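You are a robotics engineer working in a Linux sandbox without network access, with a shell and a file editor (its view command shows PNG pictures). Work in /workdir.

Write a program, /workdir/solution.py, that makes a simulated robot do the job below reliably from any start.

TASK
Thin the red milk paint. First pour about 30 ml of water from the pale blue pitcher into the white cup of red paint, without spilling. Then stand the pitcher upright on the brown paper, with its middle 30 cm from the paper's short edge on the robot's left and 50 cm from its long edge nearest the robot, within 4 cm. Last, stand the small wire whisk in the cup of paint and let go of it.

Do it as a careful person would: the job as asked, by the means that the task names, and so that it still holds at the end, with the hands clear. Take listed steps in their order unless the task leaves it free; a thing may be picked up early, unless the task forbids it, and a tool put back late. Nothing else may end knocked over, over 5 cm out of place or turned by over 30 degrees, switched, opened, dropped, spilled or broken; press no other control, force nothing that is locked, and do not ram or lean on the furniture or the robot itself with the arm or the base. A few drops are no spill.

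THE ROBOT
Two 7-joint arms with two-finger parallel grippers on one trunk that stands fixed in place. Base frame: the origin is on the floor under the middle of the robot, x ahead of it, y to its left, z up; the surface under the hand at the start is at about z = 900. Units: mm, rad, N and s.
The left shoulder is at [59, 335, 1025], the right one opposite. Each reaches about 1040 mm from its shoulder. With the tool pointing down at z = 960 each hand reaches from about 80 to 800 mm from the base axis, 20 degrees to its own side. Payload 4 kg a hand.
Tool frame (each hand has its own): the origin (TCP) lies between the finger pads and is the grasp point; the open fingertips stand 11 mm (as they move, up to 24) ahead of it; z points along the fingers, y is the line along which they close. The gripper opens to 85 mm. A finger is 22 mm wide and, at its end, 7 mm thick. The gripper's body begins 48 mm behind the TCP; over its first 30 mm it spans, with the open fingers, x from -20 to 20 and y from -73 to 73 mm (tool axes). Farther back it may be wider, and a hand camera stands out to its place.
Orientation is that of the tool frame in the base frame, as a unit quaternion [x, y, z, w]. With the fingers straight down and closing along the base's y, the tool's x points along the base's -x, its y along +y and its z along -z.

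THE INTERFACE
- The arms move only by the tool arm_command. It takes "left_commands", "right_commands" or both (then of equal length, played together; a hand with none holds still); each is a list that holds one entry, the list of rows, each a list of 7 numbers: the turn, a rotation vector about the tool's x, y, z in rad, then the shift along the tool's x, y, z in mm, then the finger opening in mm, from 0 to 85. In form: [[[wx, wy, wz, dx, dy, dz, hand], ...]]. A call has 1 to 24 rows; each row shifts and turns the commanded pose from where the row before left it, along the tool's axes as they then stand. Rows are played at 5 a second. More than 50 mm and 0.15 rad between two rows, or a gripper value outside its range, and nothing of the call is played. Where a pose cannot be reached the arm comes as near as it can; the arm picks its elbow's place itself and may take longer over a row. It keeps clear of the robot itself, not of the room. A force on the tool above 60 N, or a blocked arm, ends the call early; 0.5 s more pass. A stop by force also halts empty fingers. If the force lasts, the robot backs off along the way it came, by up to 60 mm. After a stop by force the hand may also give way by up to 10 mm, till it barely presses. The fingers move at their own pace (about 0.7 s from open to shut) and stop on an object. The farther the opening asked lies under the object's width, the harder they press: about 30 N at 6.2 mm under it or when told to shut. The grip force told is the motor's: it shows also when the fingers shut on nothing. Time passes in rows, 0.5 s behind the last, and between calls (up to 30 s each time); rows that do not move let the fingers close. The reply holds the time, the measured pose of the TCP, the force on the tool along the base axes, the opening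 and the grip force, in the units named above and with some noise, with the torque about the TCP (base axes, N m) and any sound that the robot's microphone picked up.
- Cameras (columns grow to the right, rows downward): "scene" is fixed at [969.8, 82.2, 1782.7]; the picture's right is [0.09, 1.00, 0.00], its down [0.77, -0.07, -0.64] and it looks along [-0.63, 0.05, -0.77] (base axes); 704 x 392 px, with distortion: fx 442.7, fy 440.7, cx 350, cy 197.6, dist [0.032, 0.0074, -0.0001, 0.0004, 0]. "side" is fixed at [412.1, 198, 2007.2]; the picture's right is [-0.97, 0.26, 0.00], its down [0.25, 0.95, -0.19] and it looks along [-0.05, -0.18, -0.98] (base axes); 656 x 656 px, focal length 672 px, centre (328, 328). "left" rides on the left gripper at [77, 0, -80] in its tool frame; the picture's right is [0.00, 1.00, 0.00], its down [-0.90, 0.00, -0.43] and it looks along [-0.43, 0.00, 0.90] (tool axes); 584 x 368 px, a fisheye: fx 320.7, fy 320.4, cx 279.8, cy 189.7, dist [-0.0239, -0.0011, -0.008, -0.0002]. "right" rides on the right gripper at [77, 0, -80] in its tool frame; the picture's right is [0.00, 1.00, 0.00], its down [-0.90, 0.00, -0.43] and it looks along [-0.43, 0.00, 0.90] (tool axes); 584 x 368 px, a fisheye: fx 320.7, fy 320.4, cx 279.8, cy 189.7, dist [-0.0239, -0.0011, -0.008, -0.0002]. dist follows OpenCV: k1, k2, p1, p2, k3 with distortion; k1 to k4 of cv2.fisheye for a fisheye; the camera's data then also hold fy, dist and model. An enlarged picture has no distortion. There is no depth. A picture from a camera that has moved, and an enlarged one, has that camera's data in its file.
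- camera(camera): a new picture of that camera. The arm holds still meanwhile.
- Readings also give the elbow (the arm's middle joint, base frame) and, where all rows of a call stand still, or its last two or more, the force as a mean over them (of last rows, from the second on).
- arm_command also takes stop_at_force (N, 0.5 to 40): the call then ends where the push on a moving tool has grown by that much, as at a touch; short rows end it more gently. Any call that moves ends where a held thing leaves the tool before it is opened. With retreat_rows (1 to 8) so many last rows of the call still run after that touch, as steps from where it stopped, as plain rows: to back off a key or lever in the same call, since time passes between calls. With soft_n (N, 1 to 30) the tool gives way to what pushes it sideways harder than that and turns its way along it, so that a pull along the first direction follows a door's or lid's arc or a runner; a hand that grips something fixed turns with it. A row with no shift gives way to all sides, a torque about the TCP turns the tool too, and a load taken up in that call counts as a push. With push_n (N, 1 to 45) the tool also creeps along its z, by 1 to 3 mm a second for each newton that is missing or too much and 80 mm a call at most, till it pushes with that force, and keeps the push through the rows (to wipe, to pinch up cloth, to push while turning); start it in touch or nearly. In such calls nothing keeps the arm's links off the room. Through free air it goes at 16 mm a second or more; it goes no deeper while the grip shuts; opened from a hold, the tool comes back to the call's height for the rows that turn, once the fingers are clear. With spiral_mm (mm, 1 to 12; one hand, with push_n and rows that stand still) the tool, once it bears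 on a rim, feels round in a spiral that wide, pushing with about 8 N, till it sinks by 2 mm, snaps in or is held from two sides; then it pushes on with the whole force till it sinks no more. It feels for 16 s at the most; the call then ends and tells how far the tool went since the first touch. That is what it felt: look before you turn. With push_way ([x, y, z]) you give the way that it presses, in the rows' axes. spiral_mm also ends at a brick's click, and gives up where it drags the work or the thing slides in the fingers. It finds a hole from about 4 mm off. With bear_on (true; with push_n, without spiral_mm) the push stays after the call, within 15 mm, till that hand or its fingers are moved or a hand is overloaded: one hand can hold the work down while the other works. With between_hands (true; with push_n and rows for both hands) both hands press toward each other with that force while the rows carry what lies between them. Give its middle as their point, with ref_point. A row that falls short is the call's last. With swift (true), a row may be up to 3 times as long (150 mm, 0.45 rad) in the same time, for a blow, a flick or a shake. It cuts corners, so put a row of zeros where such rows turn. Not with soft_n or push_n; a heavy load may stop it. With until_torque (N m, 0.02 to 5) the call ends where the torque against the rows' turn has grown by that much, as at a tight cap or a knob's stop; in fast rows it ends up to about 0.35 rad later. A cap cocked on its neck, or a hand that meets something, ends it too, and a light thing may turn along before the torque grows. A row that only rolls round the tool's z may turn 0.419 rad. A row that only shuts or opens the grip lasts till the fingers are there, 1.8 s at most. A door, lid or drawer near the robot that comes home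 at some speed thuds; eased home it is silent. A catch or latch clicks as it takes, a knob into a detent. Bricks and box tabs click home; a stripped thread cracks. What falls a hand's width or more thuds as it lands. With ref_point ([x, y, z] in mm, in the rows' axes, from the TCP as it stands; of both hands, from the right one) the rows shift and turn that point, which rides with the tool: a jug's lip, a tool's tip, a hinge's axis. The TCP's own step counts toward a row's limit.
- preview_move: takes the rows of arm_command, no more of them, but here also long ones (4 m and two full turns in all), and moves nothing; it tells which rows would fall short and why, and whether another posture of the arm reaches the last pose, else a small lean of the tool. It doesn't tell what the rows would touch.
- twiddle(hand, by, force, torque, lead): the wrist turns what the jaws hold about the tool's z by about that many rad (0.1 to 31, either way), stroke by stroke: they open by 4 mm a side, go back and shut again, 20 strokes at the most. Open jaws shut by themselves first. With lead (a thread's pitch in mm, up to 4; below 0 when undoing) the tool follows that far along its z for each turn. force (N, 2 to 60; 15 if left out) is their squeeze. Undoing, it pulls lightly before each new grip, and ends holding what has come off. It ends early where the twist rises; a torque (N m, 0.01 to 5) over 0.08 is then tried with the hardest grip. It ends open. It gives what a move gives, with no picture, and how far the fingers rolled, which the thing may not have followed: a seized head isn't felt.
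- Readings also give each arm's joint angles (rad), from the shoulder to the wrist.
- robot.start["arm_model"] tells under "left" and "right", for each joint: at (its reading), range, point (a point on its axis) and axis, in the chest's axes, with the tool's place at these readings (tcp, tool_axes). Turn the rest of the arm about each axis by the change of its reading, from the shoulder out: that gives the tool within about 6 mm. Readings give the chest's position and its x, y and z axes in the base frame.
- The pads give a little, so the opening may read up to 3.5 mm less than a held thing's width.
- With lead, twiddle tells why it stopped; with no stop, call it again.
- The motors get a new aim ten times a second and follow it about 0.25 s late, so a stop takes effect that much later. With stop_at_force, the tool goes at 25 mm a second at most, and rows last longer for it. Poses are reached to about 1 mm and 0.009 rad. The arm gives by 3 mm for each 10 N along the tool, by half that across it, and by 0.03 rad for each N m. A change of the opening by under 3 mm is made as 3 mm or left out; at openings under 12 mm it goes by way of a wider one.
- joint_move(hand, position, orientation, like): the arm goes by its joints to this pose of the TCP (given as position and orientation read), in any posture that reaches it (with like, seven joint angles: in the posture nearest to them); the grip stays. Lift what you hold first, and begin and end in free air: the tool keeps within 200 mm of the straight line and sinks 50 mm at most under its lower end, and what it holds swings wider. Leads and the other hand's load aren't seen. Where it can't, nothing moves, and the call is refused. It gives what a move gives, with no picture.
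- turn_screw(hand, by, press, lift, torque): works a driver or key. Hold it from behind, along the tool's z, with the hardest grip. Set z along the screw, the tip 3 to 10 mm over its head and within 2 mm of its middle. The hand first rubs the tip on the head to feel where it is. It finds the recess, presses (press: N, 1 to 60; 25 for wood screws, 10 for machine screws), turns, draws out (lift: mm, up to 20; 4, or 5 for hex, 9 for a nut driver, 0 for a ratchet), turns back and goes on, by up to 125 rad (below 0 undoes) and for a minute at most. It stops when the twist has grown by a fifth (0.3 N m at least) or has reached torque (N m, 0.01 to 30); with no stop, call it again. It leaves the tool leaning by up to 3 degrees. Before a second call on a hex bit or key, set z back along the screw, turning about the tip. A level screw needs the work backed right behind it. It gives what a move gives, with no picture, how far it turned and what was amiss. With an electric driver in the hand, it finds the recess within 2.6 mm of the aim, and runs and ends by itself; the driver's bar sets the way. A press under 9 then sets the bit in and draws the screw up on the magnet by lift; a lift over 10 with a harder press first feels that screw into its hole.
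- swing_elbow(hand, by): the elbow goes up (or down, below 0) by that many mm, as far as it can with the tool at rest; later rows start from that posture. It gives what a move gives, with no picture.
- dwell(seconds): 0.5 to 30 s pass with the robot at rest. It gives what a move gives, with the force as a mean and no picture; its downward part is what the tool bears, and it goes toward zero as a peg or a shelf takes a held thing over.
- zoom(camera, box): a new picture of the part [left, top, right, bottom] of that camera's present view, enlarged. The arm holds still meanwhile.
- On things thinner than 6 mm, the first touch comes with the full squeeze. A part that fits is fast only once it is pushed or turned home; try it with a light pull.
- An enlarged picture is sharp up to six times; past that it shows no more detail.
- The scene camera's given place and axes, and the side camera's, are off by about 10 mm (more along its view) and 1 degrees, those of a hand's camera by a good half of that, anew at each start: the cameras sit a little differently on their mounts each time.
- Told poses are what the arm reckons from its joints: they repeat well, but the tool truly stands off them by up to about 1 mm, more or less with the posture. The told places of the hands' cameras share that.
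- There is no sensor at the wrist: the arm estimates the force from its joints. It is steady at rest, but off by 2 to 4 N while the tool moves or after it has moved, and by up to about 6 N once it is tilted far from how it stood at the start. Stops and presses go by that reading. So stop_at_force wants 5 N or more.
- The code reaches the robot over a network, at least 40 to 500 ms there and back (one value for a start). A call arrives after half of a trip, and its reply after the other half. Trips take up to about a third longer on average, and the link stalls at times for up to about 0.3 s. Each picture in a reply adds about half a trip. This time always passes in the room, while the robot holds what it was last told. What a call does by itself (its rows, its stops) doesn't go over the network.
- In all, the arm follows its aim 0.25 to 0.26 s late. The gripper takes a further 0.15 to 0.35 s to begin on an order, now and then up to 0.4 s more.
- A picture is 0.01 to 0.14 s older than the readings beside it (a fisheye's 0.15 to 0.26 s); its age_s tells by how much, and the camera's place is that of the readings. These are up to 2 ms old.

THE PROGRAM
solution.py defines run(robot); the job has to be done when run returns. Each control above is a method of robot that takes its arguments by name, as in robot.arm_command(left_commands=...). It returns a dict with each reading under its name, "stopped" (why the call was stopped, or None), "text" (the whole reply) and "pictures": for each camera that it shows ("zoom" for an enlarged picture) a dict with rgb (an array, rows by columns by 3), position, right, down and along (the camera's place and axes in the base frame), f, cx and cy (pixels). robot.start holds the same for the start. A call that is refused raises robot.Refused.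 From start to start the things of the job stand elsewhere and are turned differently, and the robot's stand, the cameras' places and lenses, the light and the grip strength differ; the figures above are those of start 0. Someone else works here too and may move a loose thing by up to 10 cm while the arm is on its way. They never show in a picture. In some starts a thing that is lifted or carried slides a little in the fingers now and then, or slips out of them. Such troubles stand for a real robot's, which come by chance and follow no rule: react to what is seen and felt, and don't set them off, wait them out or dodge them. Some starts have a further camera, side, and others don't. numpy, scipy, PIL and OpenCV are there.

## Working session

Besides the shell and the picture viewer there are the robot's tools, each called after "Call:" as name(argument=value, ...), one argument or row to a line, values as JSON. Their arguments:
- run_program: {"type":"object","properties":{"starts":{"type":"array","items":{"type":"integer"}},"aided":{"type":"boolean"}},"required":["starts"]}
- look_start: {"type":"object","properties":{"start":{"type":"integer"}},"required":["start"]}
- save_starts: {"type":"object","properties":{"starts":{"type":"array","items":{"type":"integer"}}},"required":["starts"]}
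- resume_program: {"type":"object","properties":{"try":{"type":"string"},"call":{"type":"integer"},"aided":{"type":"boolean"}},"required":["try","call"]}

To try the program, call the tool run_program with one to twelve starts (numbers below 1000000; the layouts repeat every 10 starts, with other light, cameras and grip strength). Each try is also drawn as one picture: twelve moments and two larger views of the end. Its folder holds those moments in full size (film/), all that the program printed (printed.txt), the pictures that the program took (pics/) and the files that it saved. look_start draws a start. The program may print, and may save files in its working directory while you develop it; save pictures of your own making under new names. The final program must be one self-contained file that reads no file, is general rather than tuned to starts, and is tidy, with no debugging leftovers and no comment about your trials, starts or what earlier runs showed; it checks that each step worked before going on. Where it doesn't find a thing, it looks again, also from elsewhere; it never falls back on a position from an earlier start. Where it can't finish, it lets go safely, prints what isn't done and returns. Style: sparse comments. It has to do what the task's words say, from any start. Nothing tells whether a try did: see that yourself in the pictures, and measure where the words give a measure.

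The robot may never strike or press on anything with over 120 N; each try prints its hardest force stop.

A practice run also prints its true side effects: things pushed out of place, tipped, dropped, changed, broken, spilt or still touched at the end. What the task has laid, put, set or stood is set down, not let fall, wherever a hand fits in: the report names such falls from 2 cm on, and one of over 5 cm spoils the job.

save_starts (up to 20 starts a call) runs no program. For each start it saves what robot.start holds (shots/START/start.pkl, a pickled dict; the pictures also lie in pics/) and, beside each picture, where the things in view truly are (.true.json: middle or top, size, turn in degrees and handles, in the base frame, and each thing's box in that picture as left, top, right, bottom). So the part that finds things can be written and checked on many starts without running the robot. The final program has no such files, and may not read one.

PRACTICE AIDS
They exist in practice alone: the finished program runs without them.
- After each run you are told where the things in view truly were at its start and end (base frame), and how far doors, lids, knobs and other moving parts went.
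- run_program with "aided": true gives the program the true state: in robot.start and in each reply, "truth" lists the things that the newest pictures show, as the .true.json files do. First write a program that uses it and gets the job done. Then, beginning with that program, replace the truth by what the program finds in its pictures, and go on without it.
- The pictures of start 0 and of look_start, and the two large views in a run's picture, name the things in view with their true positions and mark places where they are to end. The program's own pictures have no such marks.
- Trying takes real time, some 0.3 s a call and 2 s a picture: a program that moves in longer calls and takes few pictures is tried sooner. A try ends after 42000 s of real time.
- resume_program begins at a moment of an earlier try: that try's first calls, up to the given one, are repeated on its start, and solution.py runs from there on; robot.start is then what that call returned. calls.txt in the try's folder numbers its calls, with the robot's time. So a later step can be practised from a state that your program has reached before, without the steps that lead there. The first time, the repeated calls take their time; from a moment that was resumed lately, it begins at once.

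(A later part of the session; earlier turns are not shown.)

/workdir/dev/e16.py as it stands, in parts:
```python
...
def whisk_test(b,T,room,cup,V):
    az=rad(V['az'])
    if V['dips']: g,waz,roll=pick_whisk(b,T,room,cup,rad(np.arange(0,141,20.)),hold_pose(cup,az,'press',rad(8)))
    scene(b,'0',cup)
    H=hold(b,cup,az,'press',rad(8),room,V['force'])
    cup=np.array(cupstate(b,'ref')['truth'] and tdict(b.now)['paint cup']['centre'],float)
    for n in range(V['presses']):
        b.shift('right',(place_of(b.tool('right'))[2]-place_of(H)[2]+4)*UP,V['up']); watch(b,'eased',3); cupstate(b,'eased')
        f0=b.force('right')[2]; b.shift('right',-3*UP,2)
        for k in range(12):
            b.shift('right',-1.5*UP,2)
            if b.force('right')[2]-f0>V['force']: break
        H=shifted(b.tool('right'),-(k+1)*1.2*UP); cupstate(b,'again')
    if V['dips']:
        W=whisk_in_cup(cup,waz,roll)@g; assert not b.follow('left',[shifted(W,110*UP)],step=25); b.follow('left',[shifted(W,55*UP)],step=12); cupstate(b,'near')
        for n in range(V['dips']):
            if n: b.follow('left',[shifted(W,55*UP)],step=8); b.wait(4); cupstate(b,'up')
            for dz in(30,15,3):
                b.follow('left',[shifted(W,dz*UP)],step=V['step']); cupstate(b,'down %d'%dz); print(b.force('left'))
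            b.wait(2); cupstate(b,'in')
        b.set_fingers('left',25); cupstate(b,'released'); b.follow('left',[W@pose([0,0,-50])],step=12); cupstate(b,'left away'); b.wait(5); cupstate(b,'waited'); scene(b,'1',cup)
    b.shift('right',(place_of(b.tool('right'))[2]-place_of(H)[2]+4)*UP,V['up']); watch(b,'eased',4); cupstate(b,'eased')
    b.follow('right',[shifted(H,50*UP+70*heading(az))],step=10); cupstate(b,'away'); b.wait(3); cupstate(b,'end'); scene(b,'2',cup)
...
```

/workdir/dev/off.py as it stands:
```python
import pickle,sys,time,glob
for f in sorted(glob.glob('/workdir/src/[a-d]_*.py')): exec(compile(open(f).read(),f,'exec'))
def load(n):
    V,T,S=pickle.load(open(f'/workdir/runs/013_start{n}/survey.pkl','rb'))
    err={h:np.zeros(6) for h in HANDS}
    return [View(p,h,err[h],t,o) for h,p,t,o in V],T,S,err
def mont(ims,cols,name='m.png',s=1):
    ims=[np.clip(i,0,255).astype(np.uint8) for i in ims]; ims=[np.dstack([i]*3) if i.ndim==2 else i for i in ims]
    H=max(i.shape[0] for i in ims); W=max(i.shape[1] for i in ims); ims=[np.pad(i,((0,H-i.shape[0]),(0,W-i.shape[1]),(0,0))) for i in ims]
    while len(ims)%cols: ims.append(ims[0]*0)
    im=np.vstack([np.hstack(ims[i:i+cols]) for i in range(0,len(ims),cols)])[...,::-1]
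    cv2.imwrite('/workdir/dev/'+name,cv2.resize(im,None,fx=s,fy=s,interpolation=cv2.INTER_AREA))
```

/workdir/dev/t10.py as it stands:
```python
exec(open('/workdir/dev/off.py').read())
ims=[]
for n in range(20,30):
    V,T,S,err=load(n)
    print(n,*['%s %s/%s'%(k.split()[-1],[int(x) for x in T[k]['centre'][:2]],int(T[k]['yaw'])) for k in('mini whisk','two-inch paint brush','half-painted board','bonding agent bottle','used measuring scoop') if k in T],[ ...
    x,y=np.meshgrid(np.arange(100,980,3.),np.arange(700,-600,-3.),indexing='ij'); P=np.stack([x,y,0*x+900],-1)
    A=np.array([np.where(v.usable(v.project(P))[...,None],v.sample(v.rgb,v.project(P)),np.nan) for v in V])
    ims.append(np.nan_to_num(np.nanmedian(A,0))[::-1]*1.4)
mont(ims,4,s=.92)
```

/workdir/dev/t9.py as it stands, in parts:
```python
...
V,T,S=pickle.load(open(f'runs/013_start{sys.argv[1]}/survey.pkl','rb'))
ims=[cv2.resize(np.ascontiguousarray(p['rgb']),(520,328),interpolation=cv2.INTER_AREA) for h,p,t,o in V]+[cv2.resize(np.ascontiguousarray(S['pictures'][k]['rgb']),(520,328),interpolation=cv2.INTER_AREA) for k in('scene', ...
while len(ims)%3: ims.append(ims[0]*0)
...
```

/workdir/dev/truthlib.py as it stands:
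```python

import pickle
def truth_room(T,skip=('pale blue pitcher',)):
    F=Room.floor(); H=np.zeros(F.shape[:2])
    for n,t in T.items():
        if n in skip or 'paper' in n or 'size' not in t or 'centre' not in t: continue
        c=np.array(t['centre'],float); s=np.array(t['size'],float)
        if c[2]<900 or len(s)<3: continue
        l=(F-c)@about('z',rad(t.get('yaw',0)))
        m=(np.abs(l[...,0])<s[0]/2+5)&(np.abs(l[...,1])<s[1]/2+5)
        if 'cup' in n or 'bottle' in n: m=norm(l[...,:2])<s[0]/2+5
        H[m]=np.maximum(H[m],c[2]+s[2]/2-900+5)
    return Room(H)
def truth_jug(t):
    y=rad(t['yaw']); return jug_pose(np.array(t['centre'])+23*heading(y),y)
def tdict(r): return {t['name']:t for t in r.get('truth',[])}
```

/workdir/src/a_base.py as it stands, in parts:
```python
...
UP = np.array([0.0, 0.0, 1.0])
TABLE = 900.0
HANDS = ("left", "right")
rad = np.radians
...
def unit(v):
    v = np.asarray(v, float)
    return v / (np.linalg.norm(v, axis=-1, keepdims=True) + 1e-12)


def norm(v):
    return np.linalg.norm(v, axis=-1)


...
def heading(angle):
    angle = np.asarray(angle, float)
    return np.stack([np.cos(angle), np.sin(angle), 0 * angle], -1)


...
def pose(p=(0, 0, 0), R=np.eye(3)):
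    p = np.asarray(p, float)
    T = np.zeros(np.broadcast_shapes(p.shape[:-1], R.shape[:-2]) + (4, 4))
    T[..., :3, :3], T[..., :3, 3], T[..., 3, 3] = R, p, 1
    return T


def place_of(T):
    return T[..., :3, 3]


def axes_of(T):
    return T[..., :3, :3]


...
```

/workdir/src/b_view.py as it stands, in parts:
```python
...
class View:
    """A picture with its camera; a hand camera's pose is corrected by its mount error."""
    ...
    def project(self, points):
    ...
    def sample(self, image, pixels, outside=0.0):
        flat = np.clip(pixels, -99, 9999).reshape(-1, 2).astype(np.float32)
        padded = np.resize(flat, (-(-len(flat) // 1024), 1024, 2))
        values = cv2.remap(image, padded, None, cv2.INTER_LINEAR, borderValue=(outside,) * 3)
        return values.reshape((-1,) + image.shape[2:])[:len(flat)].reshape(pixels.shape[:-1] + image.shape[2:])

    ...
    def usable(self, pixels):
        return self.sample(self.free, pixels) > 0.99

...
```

View /workdir/dev/m.png

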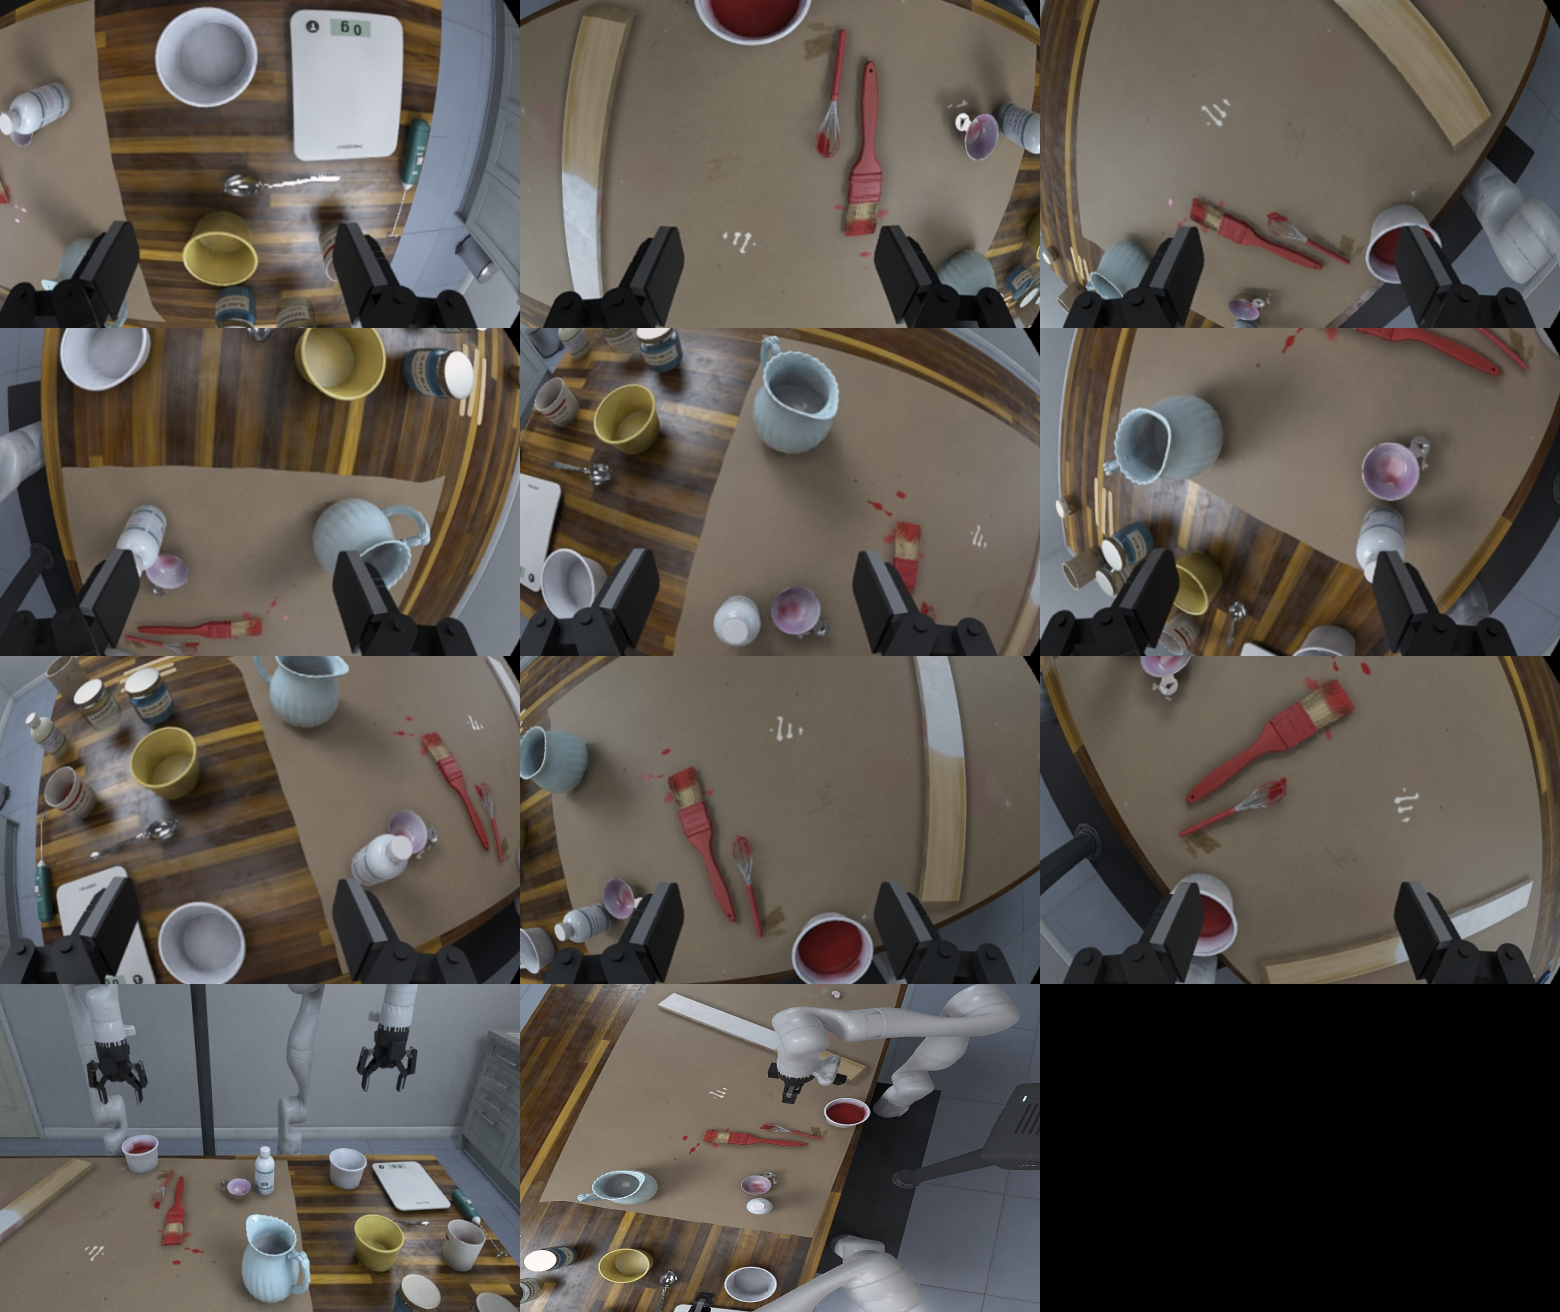

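```bash
cd /workdir; sed -i '/^    print(n,/d' dev/t10.py; python dev/t10.py 2>&1 | grep -v -i warn | tail -3
```

```text
  ims.append(np.nan_to_num(np.nanmedian(A,0))[::-1]*1.4)
```

View /workdir/dev/m.png

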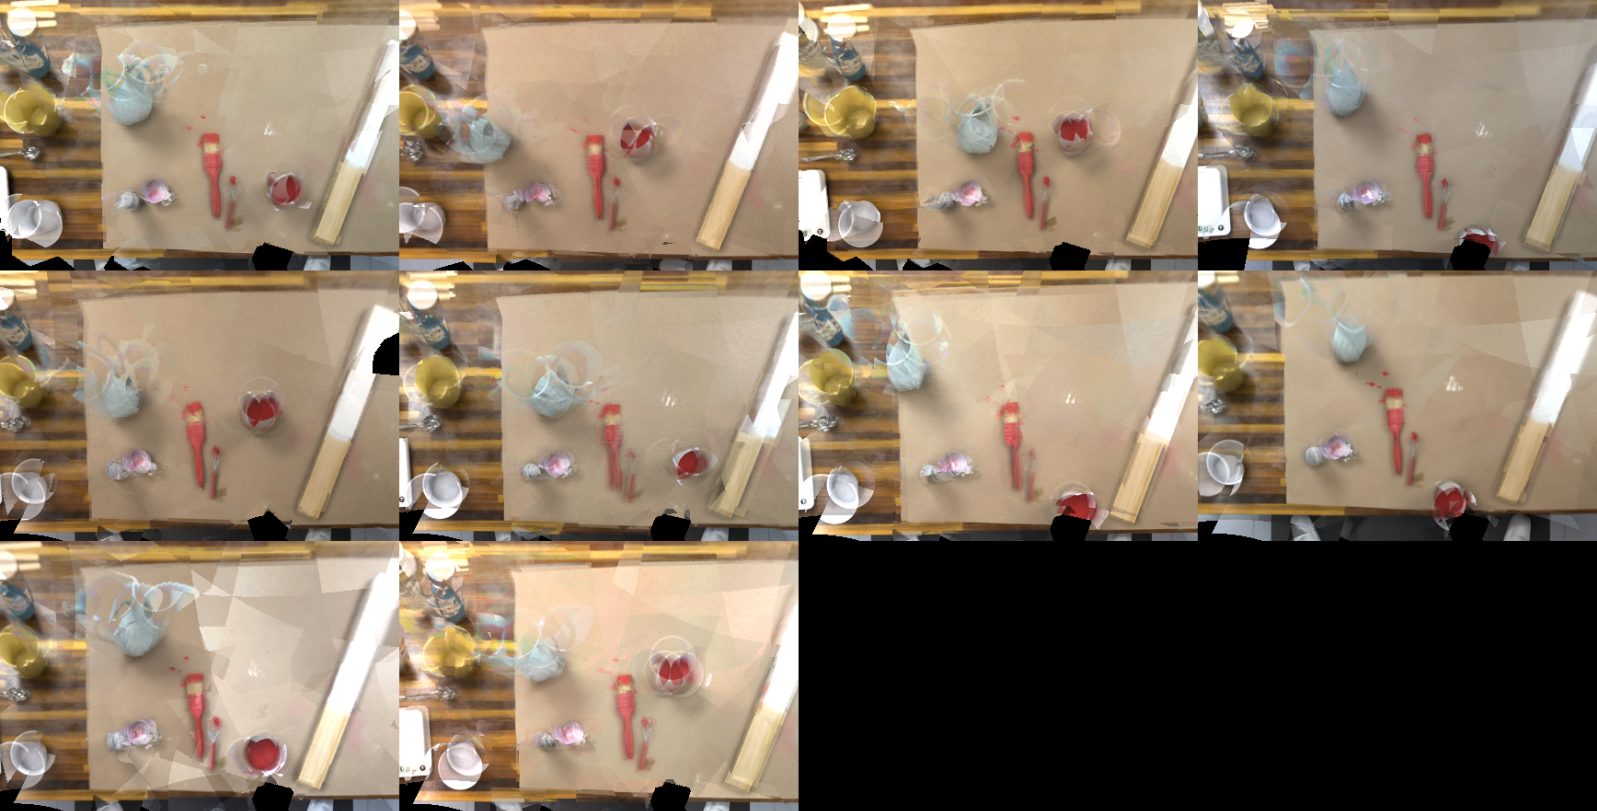

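```bash
cd /workdir; cat > src/c1_calib.py <<'E'


def table_grid(step, height=TABLE):
    x, y = np.meshgrid(np.arange(110, 930, step), np.arange(-560, 740, step), indexing="ij")
    return np.stack([x, y, 0 * x + height], -1).astype(float)


def from_above(view, image, grid):
    """The image laid out on the grid, and where that is well seen."""
    pixels = view.project(grid)
    rays = grid - view.eye
    return view.sample(image, pixels), view.usable(pixels) & (norm(rays[..., :2]) < -1.3 * rays[..., 2])


def summit(scores):
    """The place of the highest score, between the cells."""
    i, j = np.unravel_index(scores.argmax(), scores.shape)
    if not (0 < i < len(scores) - 1 and 0 < j < scores.shape[1] - 1):
        return None
    lines = scores[i - 1:i + 2, j], scores[i, j - 1:j + 2]
    return np.array([i, j]) + [(a - c) / (2 * (a - 2 * b + c) - 1e-9) for a, b, c in lines]


def shared_marks(views, reach):
    """Marks on the table that two views show: the two views' numbers and the two places."""
    step, half = 2.0, 8
    grid = table_grid(step)
    maps, marks = [], []
    for view in views:
        image, seen = from_above(view, np.log(view.rgb[..., 1] + 12), grid)
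        maps.append((cv2.GaussianBlur(image, (0, 0), 0.8), ndimage.minimum_filter(seen, 2 * half + 5, mode="constant")))
    for a, (image, seen) in enumerate(maps):
        corners = cv2.goodFeaturesToTrack(image, 200, 0.004, 7, mask=seen.astype(np.uint8), blockSize=7)
        for j, i in np.reshape([] if corners is None else corners, (-1, 2)).astype(int):
            patch, r = image[i - half:i + half + 1, j - half:j + half + 1], half + reach
            for b, (second, also_seen) in enumerate(maps):
                window = second[max(i - r, 0):i + r + 1, max(j - r, 0):j + r + 1]
                if b == a or not also_seen[i, j] or window.size < (2 * r + 1) ** 2:
                    continue
                scores = cv2.matchTemplate(window, patch, cv2.TM_CCOEFF_NORMED)
                peak = summit(scores)
                if peak is not None and scores.max() > 0.88 and (scores > scores.max() - 0.04).sum() < 16:
                    marks.append([a, b, *grid[i, j], *(grid[i, j] + step * np.r_[peak - reach, 0])])
    marks = np.reshape(marks, (-1, 8))
    return marks[:, :2].astype(int), marks[:, 2:].reshape(-1, 2, 3)


def calibrate(views, mount_error):
    """Finds how the hand cameras sit on their mounts, so that all views agree about the table."""
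    spread = np.tile([6, 6, 8, 0.012, 0.012, 0.012], 2)
    for reach, tolerance in ((14, 3.0), (4, 0.7)):
        pairs, places = shared_marks(views, reach)
        now = np.array([view.pose() for view in views])[pairs]
        rays = np.einsum("npji,npj->npi", axes_of(now), places - place_of(now))
        along = unit((place_of(now[:, 0]) - place_of(now[:, 1]))[:, :2])

        def misfit(x):
            errors = dict(zip(HANDS, (x * spread).reshape(2, 6)))
            T = np.array([view.pose(errors[view.camera]) for view in views])[pairs]
            d = np.einsum("npij,npj->npi", axes_of(T), rays)
            hits = place_of(T) + d * (TABLE - place_of(T)[..., 2:]) / d[..., 2:]
            apart = (hits[:, 0] - hits[:, 1])[:, :2]
            across = apart[:, 0] * along[:, 1] - apart[:, 1] * along[:, 0]
            return np.r_[across / tolerance, (apart * along).sum(1) / tolerance, x]

        x = np.concatenate([mount_error[hand] for hand in HANDS]) / spread
        fit = optimize.least_squares(misfit, x, loss="cauchy")
        for hand, error in zip(HANDS, (fit.x * spread).reshape(2, 6)):
            mount_error[hand][:] = error
    return len(pairs), np.median(np.abs(fit.fun)) * tolerance
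E
sed -i 's/\[a-d\]_\*.py/[a-d]*.py/' dev/off.py
cat > dev/t11.py <<'E'
exec(open('/workdir/dev/off.py').read())
ims=[]; E={}
for n in range(20,30):
    V,T,S,err=load(n); t=time.time(); r=calibrate(V,err); E[n]=err
    print(n,r,'%.1fs'%(time.time()-t),*[(np.round(err[h][:3],1),np.round(np.degrees(err[h][3:]),2)) for h in HANDS])
    P=table_grid(1.5)[60:330,250:600]
    A=np.array([np.where(v.usable(v.project(P))[...,None],v.sample(v.rgb,v.project(P)),np.nan) for v in V])
    ims.append(np.nan_to_num(np.nanmean(A,0))[::-1,::-1]*1.4)
mont(ims,5,s=.92); pickle.dump(E,open('dev/errs.pkl','wb'))
E
python -W ignore dev/t11.py
```

```text
20 (1193, np.float64(0.7127369500668835)) 2.0s (array([-2.4,  9.6,  3.4]), array([ 0.33, -0.17,  0.13])) (array([ 3.7,  5.5, -5.5]), array([-0.2 , -0.25,  0.26]))
21 (779, np.float64(0.879426490807836)) 2.0s (array([-1.5,  4.8,  9.5]), array([ 0.38,  0.54, -0.11])) (array([-0.2, -1.7, -1.6]), array([0.22, 0.14, 0.14]))
22 (961, np.float64(0.9711870949784052)) 2.0s (array([-0.8, -2.9,  0.3]), array([-0.35,  0.17,  1.23])) (array([ 0.9, -1.5,  0.2]), array([-0.07,  0.14,  0.07]))
23 (992, np.float64(1.0877707703692538)) 1.7s (array([-3.2,  6.8, -1.3]), array([-0.14,  0.5 ,  0.08])) (array([ 0.7, -7.3, -1.7]), array([-0.27,  0.57,  0.26]))
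24 (733, np.float64(0.7073516226233121)) 2.1s (array([-0.6,  2.4, -3.2]), array([-0.94,  0.02,  0.4 ])) (array([ 3.5, -1. , -4.1]), array([-0.24,  0.28,  0.05]))
25 (957, np.float64(0.7280103646298816)) 1.8s (array([-3. , -4.1,  6.4]), array([-0.24,  0.36, -0.08])) (array([ 3.7, 10.3,  3.2]), array([-0.32,  0.01, -0.7 ]))
26 (842, np.float64(0.6541348651507642)) 2.3s (array([-5.9,  4.2, 14.5]), array([-0.27, -0.53,  0.2 ])) (array([ 1.4, -2.7,  7.9]), array([0.38, 0.32, 0.76]))
27 (852, np.float64(0.8117174586908893)) 1.9s (array([ 1.7, -2.2,  3.1]), array([-0.14, -0.26, -0.4 ])) (array([-3.5,  4.9,  2.8]), array([-0.06,  0.19,  0.22]))
28 (843, np.float64(0.7215874654058747)) 2.0s (array([-2.7,  1.1, -2.7]), array([-0.54, -0.07,  0.45])) (array([-4.9,  1.7, -1. ]), array([0.41, 0.05, 0.26]))
29 (878, np.float64(0.7684035778907642)) 2.3s (array([-0.7,  5.4, -3.1]), array([-0.41,  0.51,  0.18])) (array([2.1, 5.6, 6.7]), array([ 0.27,  0.31, -0.45]))
```

View /workdir/dev/m.png

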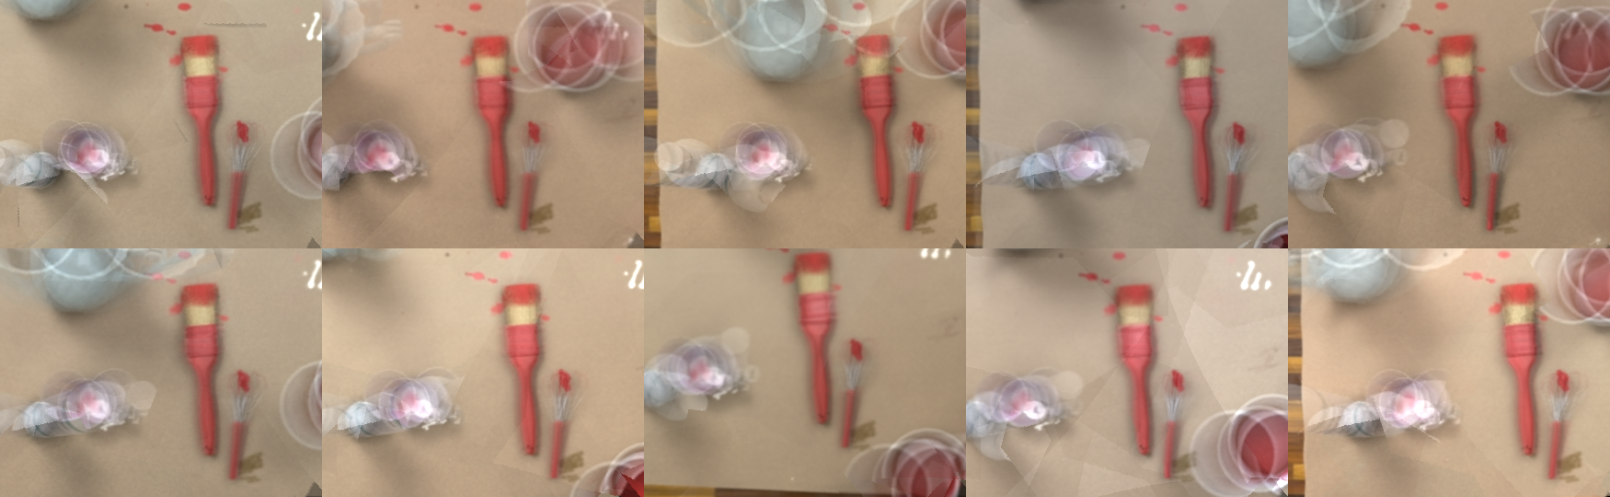

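```bash
cd /workdir; cat >> dev/off.py <<'E'
def cal(n):
    V,T,S,err=load(n); E=pickle.load(open('/workdir/dev/errs.pkl','rb'))[n]
    for h in HANDS: err[h][:]=E[h]
    return V,T,S
exec(open('/workdir/dev/truthlib.py').read())
E
cat > dev/t12.py <<'E'
exec(open('/workdir/dev/off.py').read())
def chroma(rgb):
    l=np.log(rgb+5); return np.stack([l[...,0]-l[...,1],l[...,1]-l[...,2],l[...,1]],-1)
for n in range(20,30):
    V,T,S=cal(n); V=[V[4],V[7],View(S['pictures']['scene'],'scene')]
    for v in V:
        c=chroma(cv2.GaussianBlur(v.rgb,(0,0),1))
        def at(P):
            px=v.project(P.reshape(-1,3)); ok=v.usable(px); return v.sample(c,px[ok]) if ok.sum()>2 else np.full((1,3),np.nan)
        g=table_grid(20.); pap=at(g[(g[...,0]>250)&(g[...,0]<800)&(np.abs(g[...,1]+25)<325)]); p=np.median(pap,0)
        out='%d %-5s paper %s iqr %s'%(n,v.camera,np.round(p,2),np.round(np.diff(np.percentile(pap[:,:2],[25,75],axis=0),axis=0)[0],2))
        if 'pale blue pitcher' in T:
            J=truth_jug(T['pale blue pitcher']); d=unit((v.eye-place_of(J))*[1,1,0]); a=np.arctan2(d[1],d[0])+np.linspace(-1,1,9)
            out+=' jug %s'%np.round(np.median(at(place_of(J)+np.array([heading(a)*r+z*UP for r,z in((67,55),(63,75),(57,90))])),0)-p,2)
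        if 'paint cup' in T:
            C=np.r_[T['paint cup']['centre'][:2],900]; a=np.linspace(0,6.28,30)
            out+=' rim %s paint %s'%(np.round(np.median(at(C+heading(a)*54+74*UP),0)-p,2),np.round(np.median(at(C+heading(a)*10+42*UP),0)-p,2))
        w=np.r_[T['mini whisk']['centre'][:2],908]; out+=' whisk %s'%np.round(np.median(at(w+np.outer(np.linspace(-80,-10,9),heading(rad(-6)))),0)-p,2)
        wood=at(g[(g[...,0]>250)&(g[...,0]<800)&(g[...,1]>450)&(g[...,1]<530)])-p; out+=' wood %s'%np.round(np.percentile(wood[:,:2],[15,85],axis=0).T.ravel(),2)
        print(out.replace('  ',' ').replace('[ ','['))
E
python -W ignore dev/t12.py
```

```text
20 left paper [0.12 0.18 4.76] iqr [0.03 0.04] jug [-0.18 -0.16 0.07] rim [nan nan nan] paint [nan nan nan] whisk [nan nan nan] wood [-0.08 0.17 -0.13 0.43]
20 right paper [0.07 0.13 4.85] iqr [0.03 0.04] jug [-0.22 -0.16 0.09] rim [-0.08 -0.22 0.17] paint [1.03 -0.08 -1.34] whisk [0.67 -0.12 -0.88] wood [0.12 0.16 0.1 0.46]
20 scene paper [0.13 0.18 4.87] iqr [0.03 0.03] jug [-0.18 -0.17 0.2 ] rim [0.01 0.06 0.07] paint [0.06 -0.26 0.06] whisk [0.01 0.02 -0.2 ] wood [nan nan nan nan]
21 left paper [0.17 0.18 4.76] iqr [0.02 0.04] jug [-0.21 -0.17 0.03] rim [-0.1 -0.19 0.3 ] paint [0.99 -0.1 -1.3 ] whisk [nan nan nan] wood [-0.22 0.14 -0.19 0.24]
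21 right paper [0.14 0.18 4.79] iqr [0.03 0.04] jug [-0.22 -0.17 0.1 ] rim [-0.06 -0.21 0.18] paint [0.95 -0.1 -1.21] whisk [0.65 -0.12 -0.78] wood [-0.22 0.15 -0.17 0.42]
21 scene paper [0.13 0.17 4.88] iqr [0.02 0.03] jug [-0.22 -0.19 0.47] rim [-0.06 -0.19 0.2 ] paint [0.7 -0.19 -0.92] whisk [0.48 -0.08 -0.61] wood [0.2 0.27 0.46 0.58]
22 left paper [0.14 0.2 4.86] iqr [0.03 0.05] jug [-0.17 -0.17 0.15] rim [-0.07 -0.2  0.04] paint [0.81 -0.13 -1.14] whisk [nan nan nan] wood [-0.06 0.17 -0.12 0.46]
22 right paper [0.14 0.2 4.76] iqr [0.05 0.06] jug [-0.19 -0.16 0.09] rim [-0.06 -0.21 0.17] paint [0.98 -0.08 -1.21] whisk [0.67 -0.14 -0.67] wood [0.11 0.17 0.15 0.48]
22 scene paper [0.14 0.23 4.73] iqr [0.01 0.1 ] jug [-0.24 -0.21 0.55] rim [0.  -0.14 -0.07] paint [0.87 -0.17 -1.03] whisk [0.21 -0.02 -0.48] wood [-0.14 -0.1 -0.22 -0.16]
23 left paper [0.09 0.11 4.74] iqr [0.02 0.04] jug [-0.18 -0.14 0.07] rim [nan nan nan] paint [nan nan nan] whisk [nan nan nan] wood [-0.09 0.17 -0.14 0.46]
23 right paper [0.08 0.12 4.64] iqr [0.02 0.04] jug [-0.2 -0.16 0.11] rim [-0.09 -0.18 0.37] paint [nan nan nan] whisk [0.54 -0.09 -0.81] wood [0.1 0.18 0.08 0.46]
23 scene paper [0.08 0.12 4.73] iqr [0.01 0.02] jug [-0.24 -0.21 0.47] rim [-0.12 -0.23 0.06] paint [-0.07 -0.19 0.26] whisk [0.01 0.01 -0.08] wood [-0.1  0.09 -0.16 0.43]
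24 left paper [0.15 0.19 4.77] iqr [0.02 0.04] jug [-0.16 -0.14 -0. ] rim [-0.04 -0.23 -0.02] paint [0.93 -0.12 -1.28] whisk [nan nan nan] wood [-0.09 0.14 -0.14 0.24]
24 right paper [0.13 0.18 4.68] iqr [0.03 0.04] jug [-0.21 -0.15 0.15] rim [-0.05 -0.22 0.04] paint [0.97 -0.1 -1.25] whisk [0.68 -0.12 -0.71] wood [0.1 0.17 0.1 0.49]
24 scene paper [0.13 0.18 4.75] iqr [0.02 0.02] jug [-0.22 -0.17 0.28] rim [0.  -0.13 -0.08] paint [1.22 -0.07 -1.53] whisk [0.02 0.  -0.17] wood [0.09 0.17 0.05 0.51]
25 left paper [0.12 0.15 4.85] iqr [0.03 0.05] jug [-0.17 -0.14 0.02] rim [nan nan nan] paint [nan nan nan] whisk [nan nan nan] wood [-0.06 0.18 -0.13 0.44]
25 right paper [0.09 0.15 4.83] iqr [0.04 0.05] jug [-0.21 -0.16 0.03] rim [-0.06 -0.21 0.25] paint [1.01 -0.1 -1.35] whisk [0.65 -0.12 -0.69] wood [0.14 0.16 0.16 0.54]
25 scene paper [0.14 0.18 4.72] iqr [0.02 0.03] jug [-0.2 -0.19 0.34] rim [-0.04 -0.19 -0.14] paint [1.03 -0.14 -1.26] whisk [0.33 -0.03 -0.52] wood [0.07 0.16 0.03 0.49]
26 left paper [0.1 0.16 4.96] iqr [0.03 0.03] jug [-0.19 -0.17 0.09] rim [nan nan nan] paint [nan nan nan] whisk [nan nan nan] wood [-0.08 0.17 -0.14 0.43]
26 right paper [0.14 0.18 4.97] iqr [0.03 0.04] jug [-0.21 -0.17 0.21] rim [-0.08 -0.22 0.12] paint [0.98 -0.1 -1.3 ] whisk [0.66 -0.13 -0.74] wood [-0.12 0.16 -0.1  0.39]
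26 scene paper [0.14 0.2 4.75] iqr [0.02 0.01] jug [-0.24 -0.21 0.48] rim [-0.09 -0.19 0.14] paint [-0.1 -0.18 0.13] whisk [0.04 -0.  -0.3 ] wood [0.1 0.2 0.09 0.55]
27 left paper [0.1 0.17 4.85] iqr [0.02 0.04] jug [-0.18 -0.14 0.07] rim [nan nan nan] paint [nan nan nan] whisk [nan nan nan] wood [-0.09 0.17 -0.15 0.39]
27 right paper [0.14 0.19 4.69] iqr [0.02 0.03] jug [-0.2 -0.15 0.1 ] rim [-0.04 -0.19 0. ] paint [1.02 -0.09 -1.4 ] whisk [0.65 -0.12 -0.76] wood [0.11 0.17 0.11 0.46]
27 scene paper [0.13 0.3 4.76] iqr [0.01 0.01] jug [-0.24 -0.22 0.52] rim [-0.13 -0.22 -0.13] paint [0.6 -0.24 -0.71] whisk [0.01 0.04 -0.08] wood [0.13 0.23 0.16 0.56]
28 left paper [0.12 0.15 4.79] iqr [0.03 0.05] jug [-0.17 -0.14 0.08] rim [nan nan nan] paint [nan nan nan] whisk [nan nan nan] wood [-0.08 0.15 -0.14 0.22]
28 right paper [0.07 0.09 5.06] iqr [0.02 0.04] jug [-0.2 -0.16 0.15] rim [-0.07 -0.17 0.08] paint [0.96 -0.11 -1.28] whisk [0.61 -0.1 -0.85] wood [-0.05 0.16 -0.04 0.39]
28 scene paper [0.08 0.12 4.78] iqr [0.01 0.01] jug [-0.1 -0.09 0.1 ] rim [0.01 -0.18 -0.28] paint [-0.1 -0.18 0.21] whisk [0.01 0.01 -0.08] wood [0.08 0.15 0.04 0.42]
29 left paper [0.17 0.17 5.03] iqr [0.03 0.06] jug [-0.16 -0.16 0.04] rim [-0.07 -0.21 0.21] paint [0.86 -0.11 -1.12] whisk [nan nan nan] wood [-0.06 0.18 -0.11 0.46]
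29 right paper [0.08 0.15 4.92] iqr [0.04 0.06] jug [-0.2 -0.16 0.14] rim [-0.04 -0.2  0.06] paint [0.97 -0.1 -1.23] whisk [0.67 -0.13 -0.66] wood [0.12 0.19 0.15 0.43]
29 scene paper [0.12 0.18 4.86] iqr [0.03 0.02] jug [-0.22 -0.2  0.49] rim [-0.05 -0.18 0.23] paint [1.04 -0.13 -1.25] whisk [0.44 -0.05 -0.48] wood [-0.12 0.17 -0.18 0.41]
```

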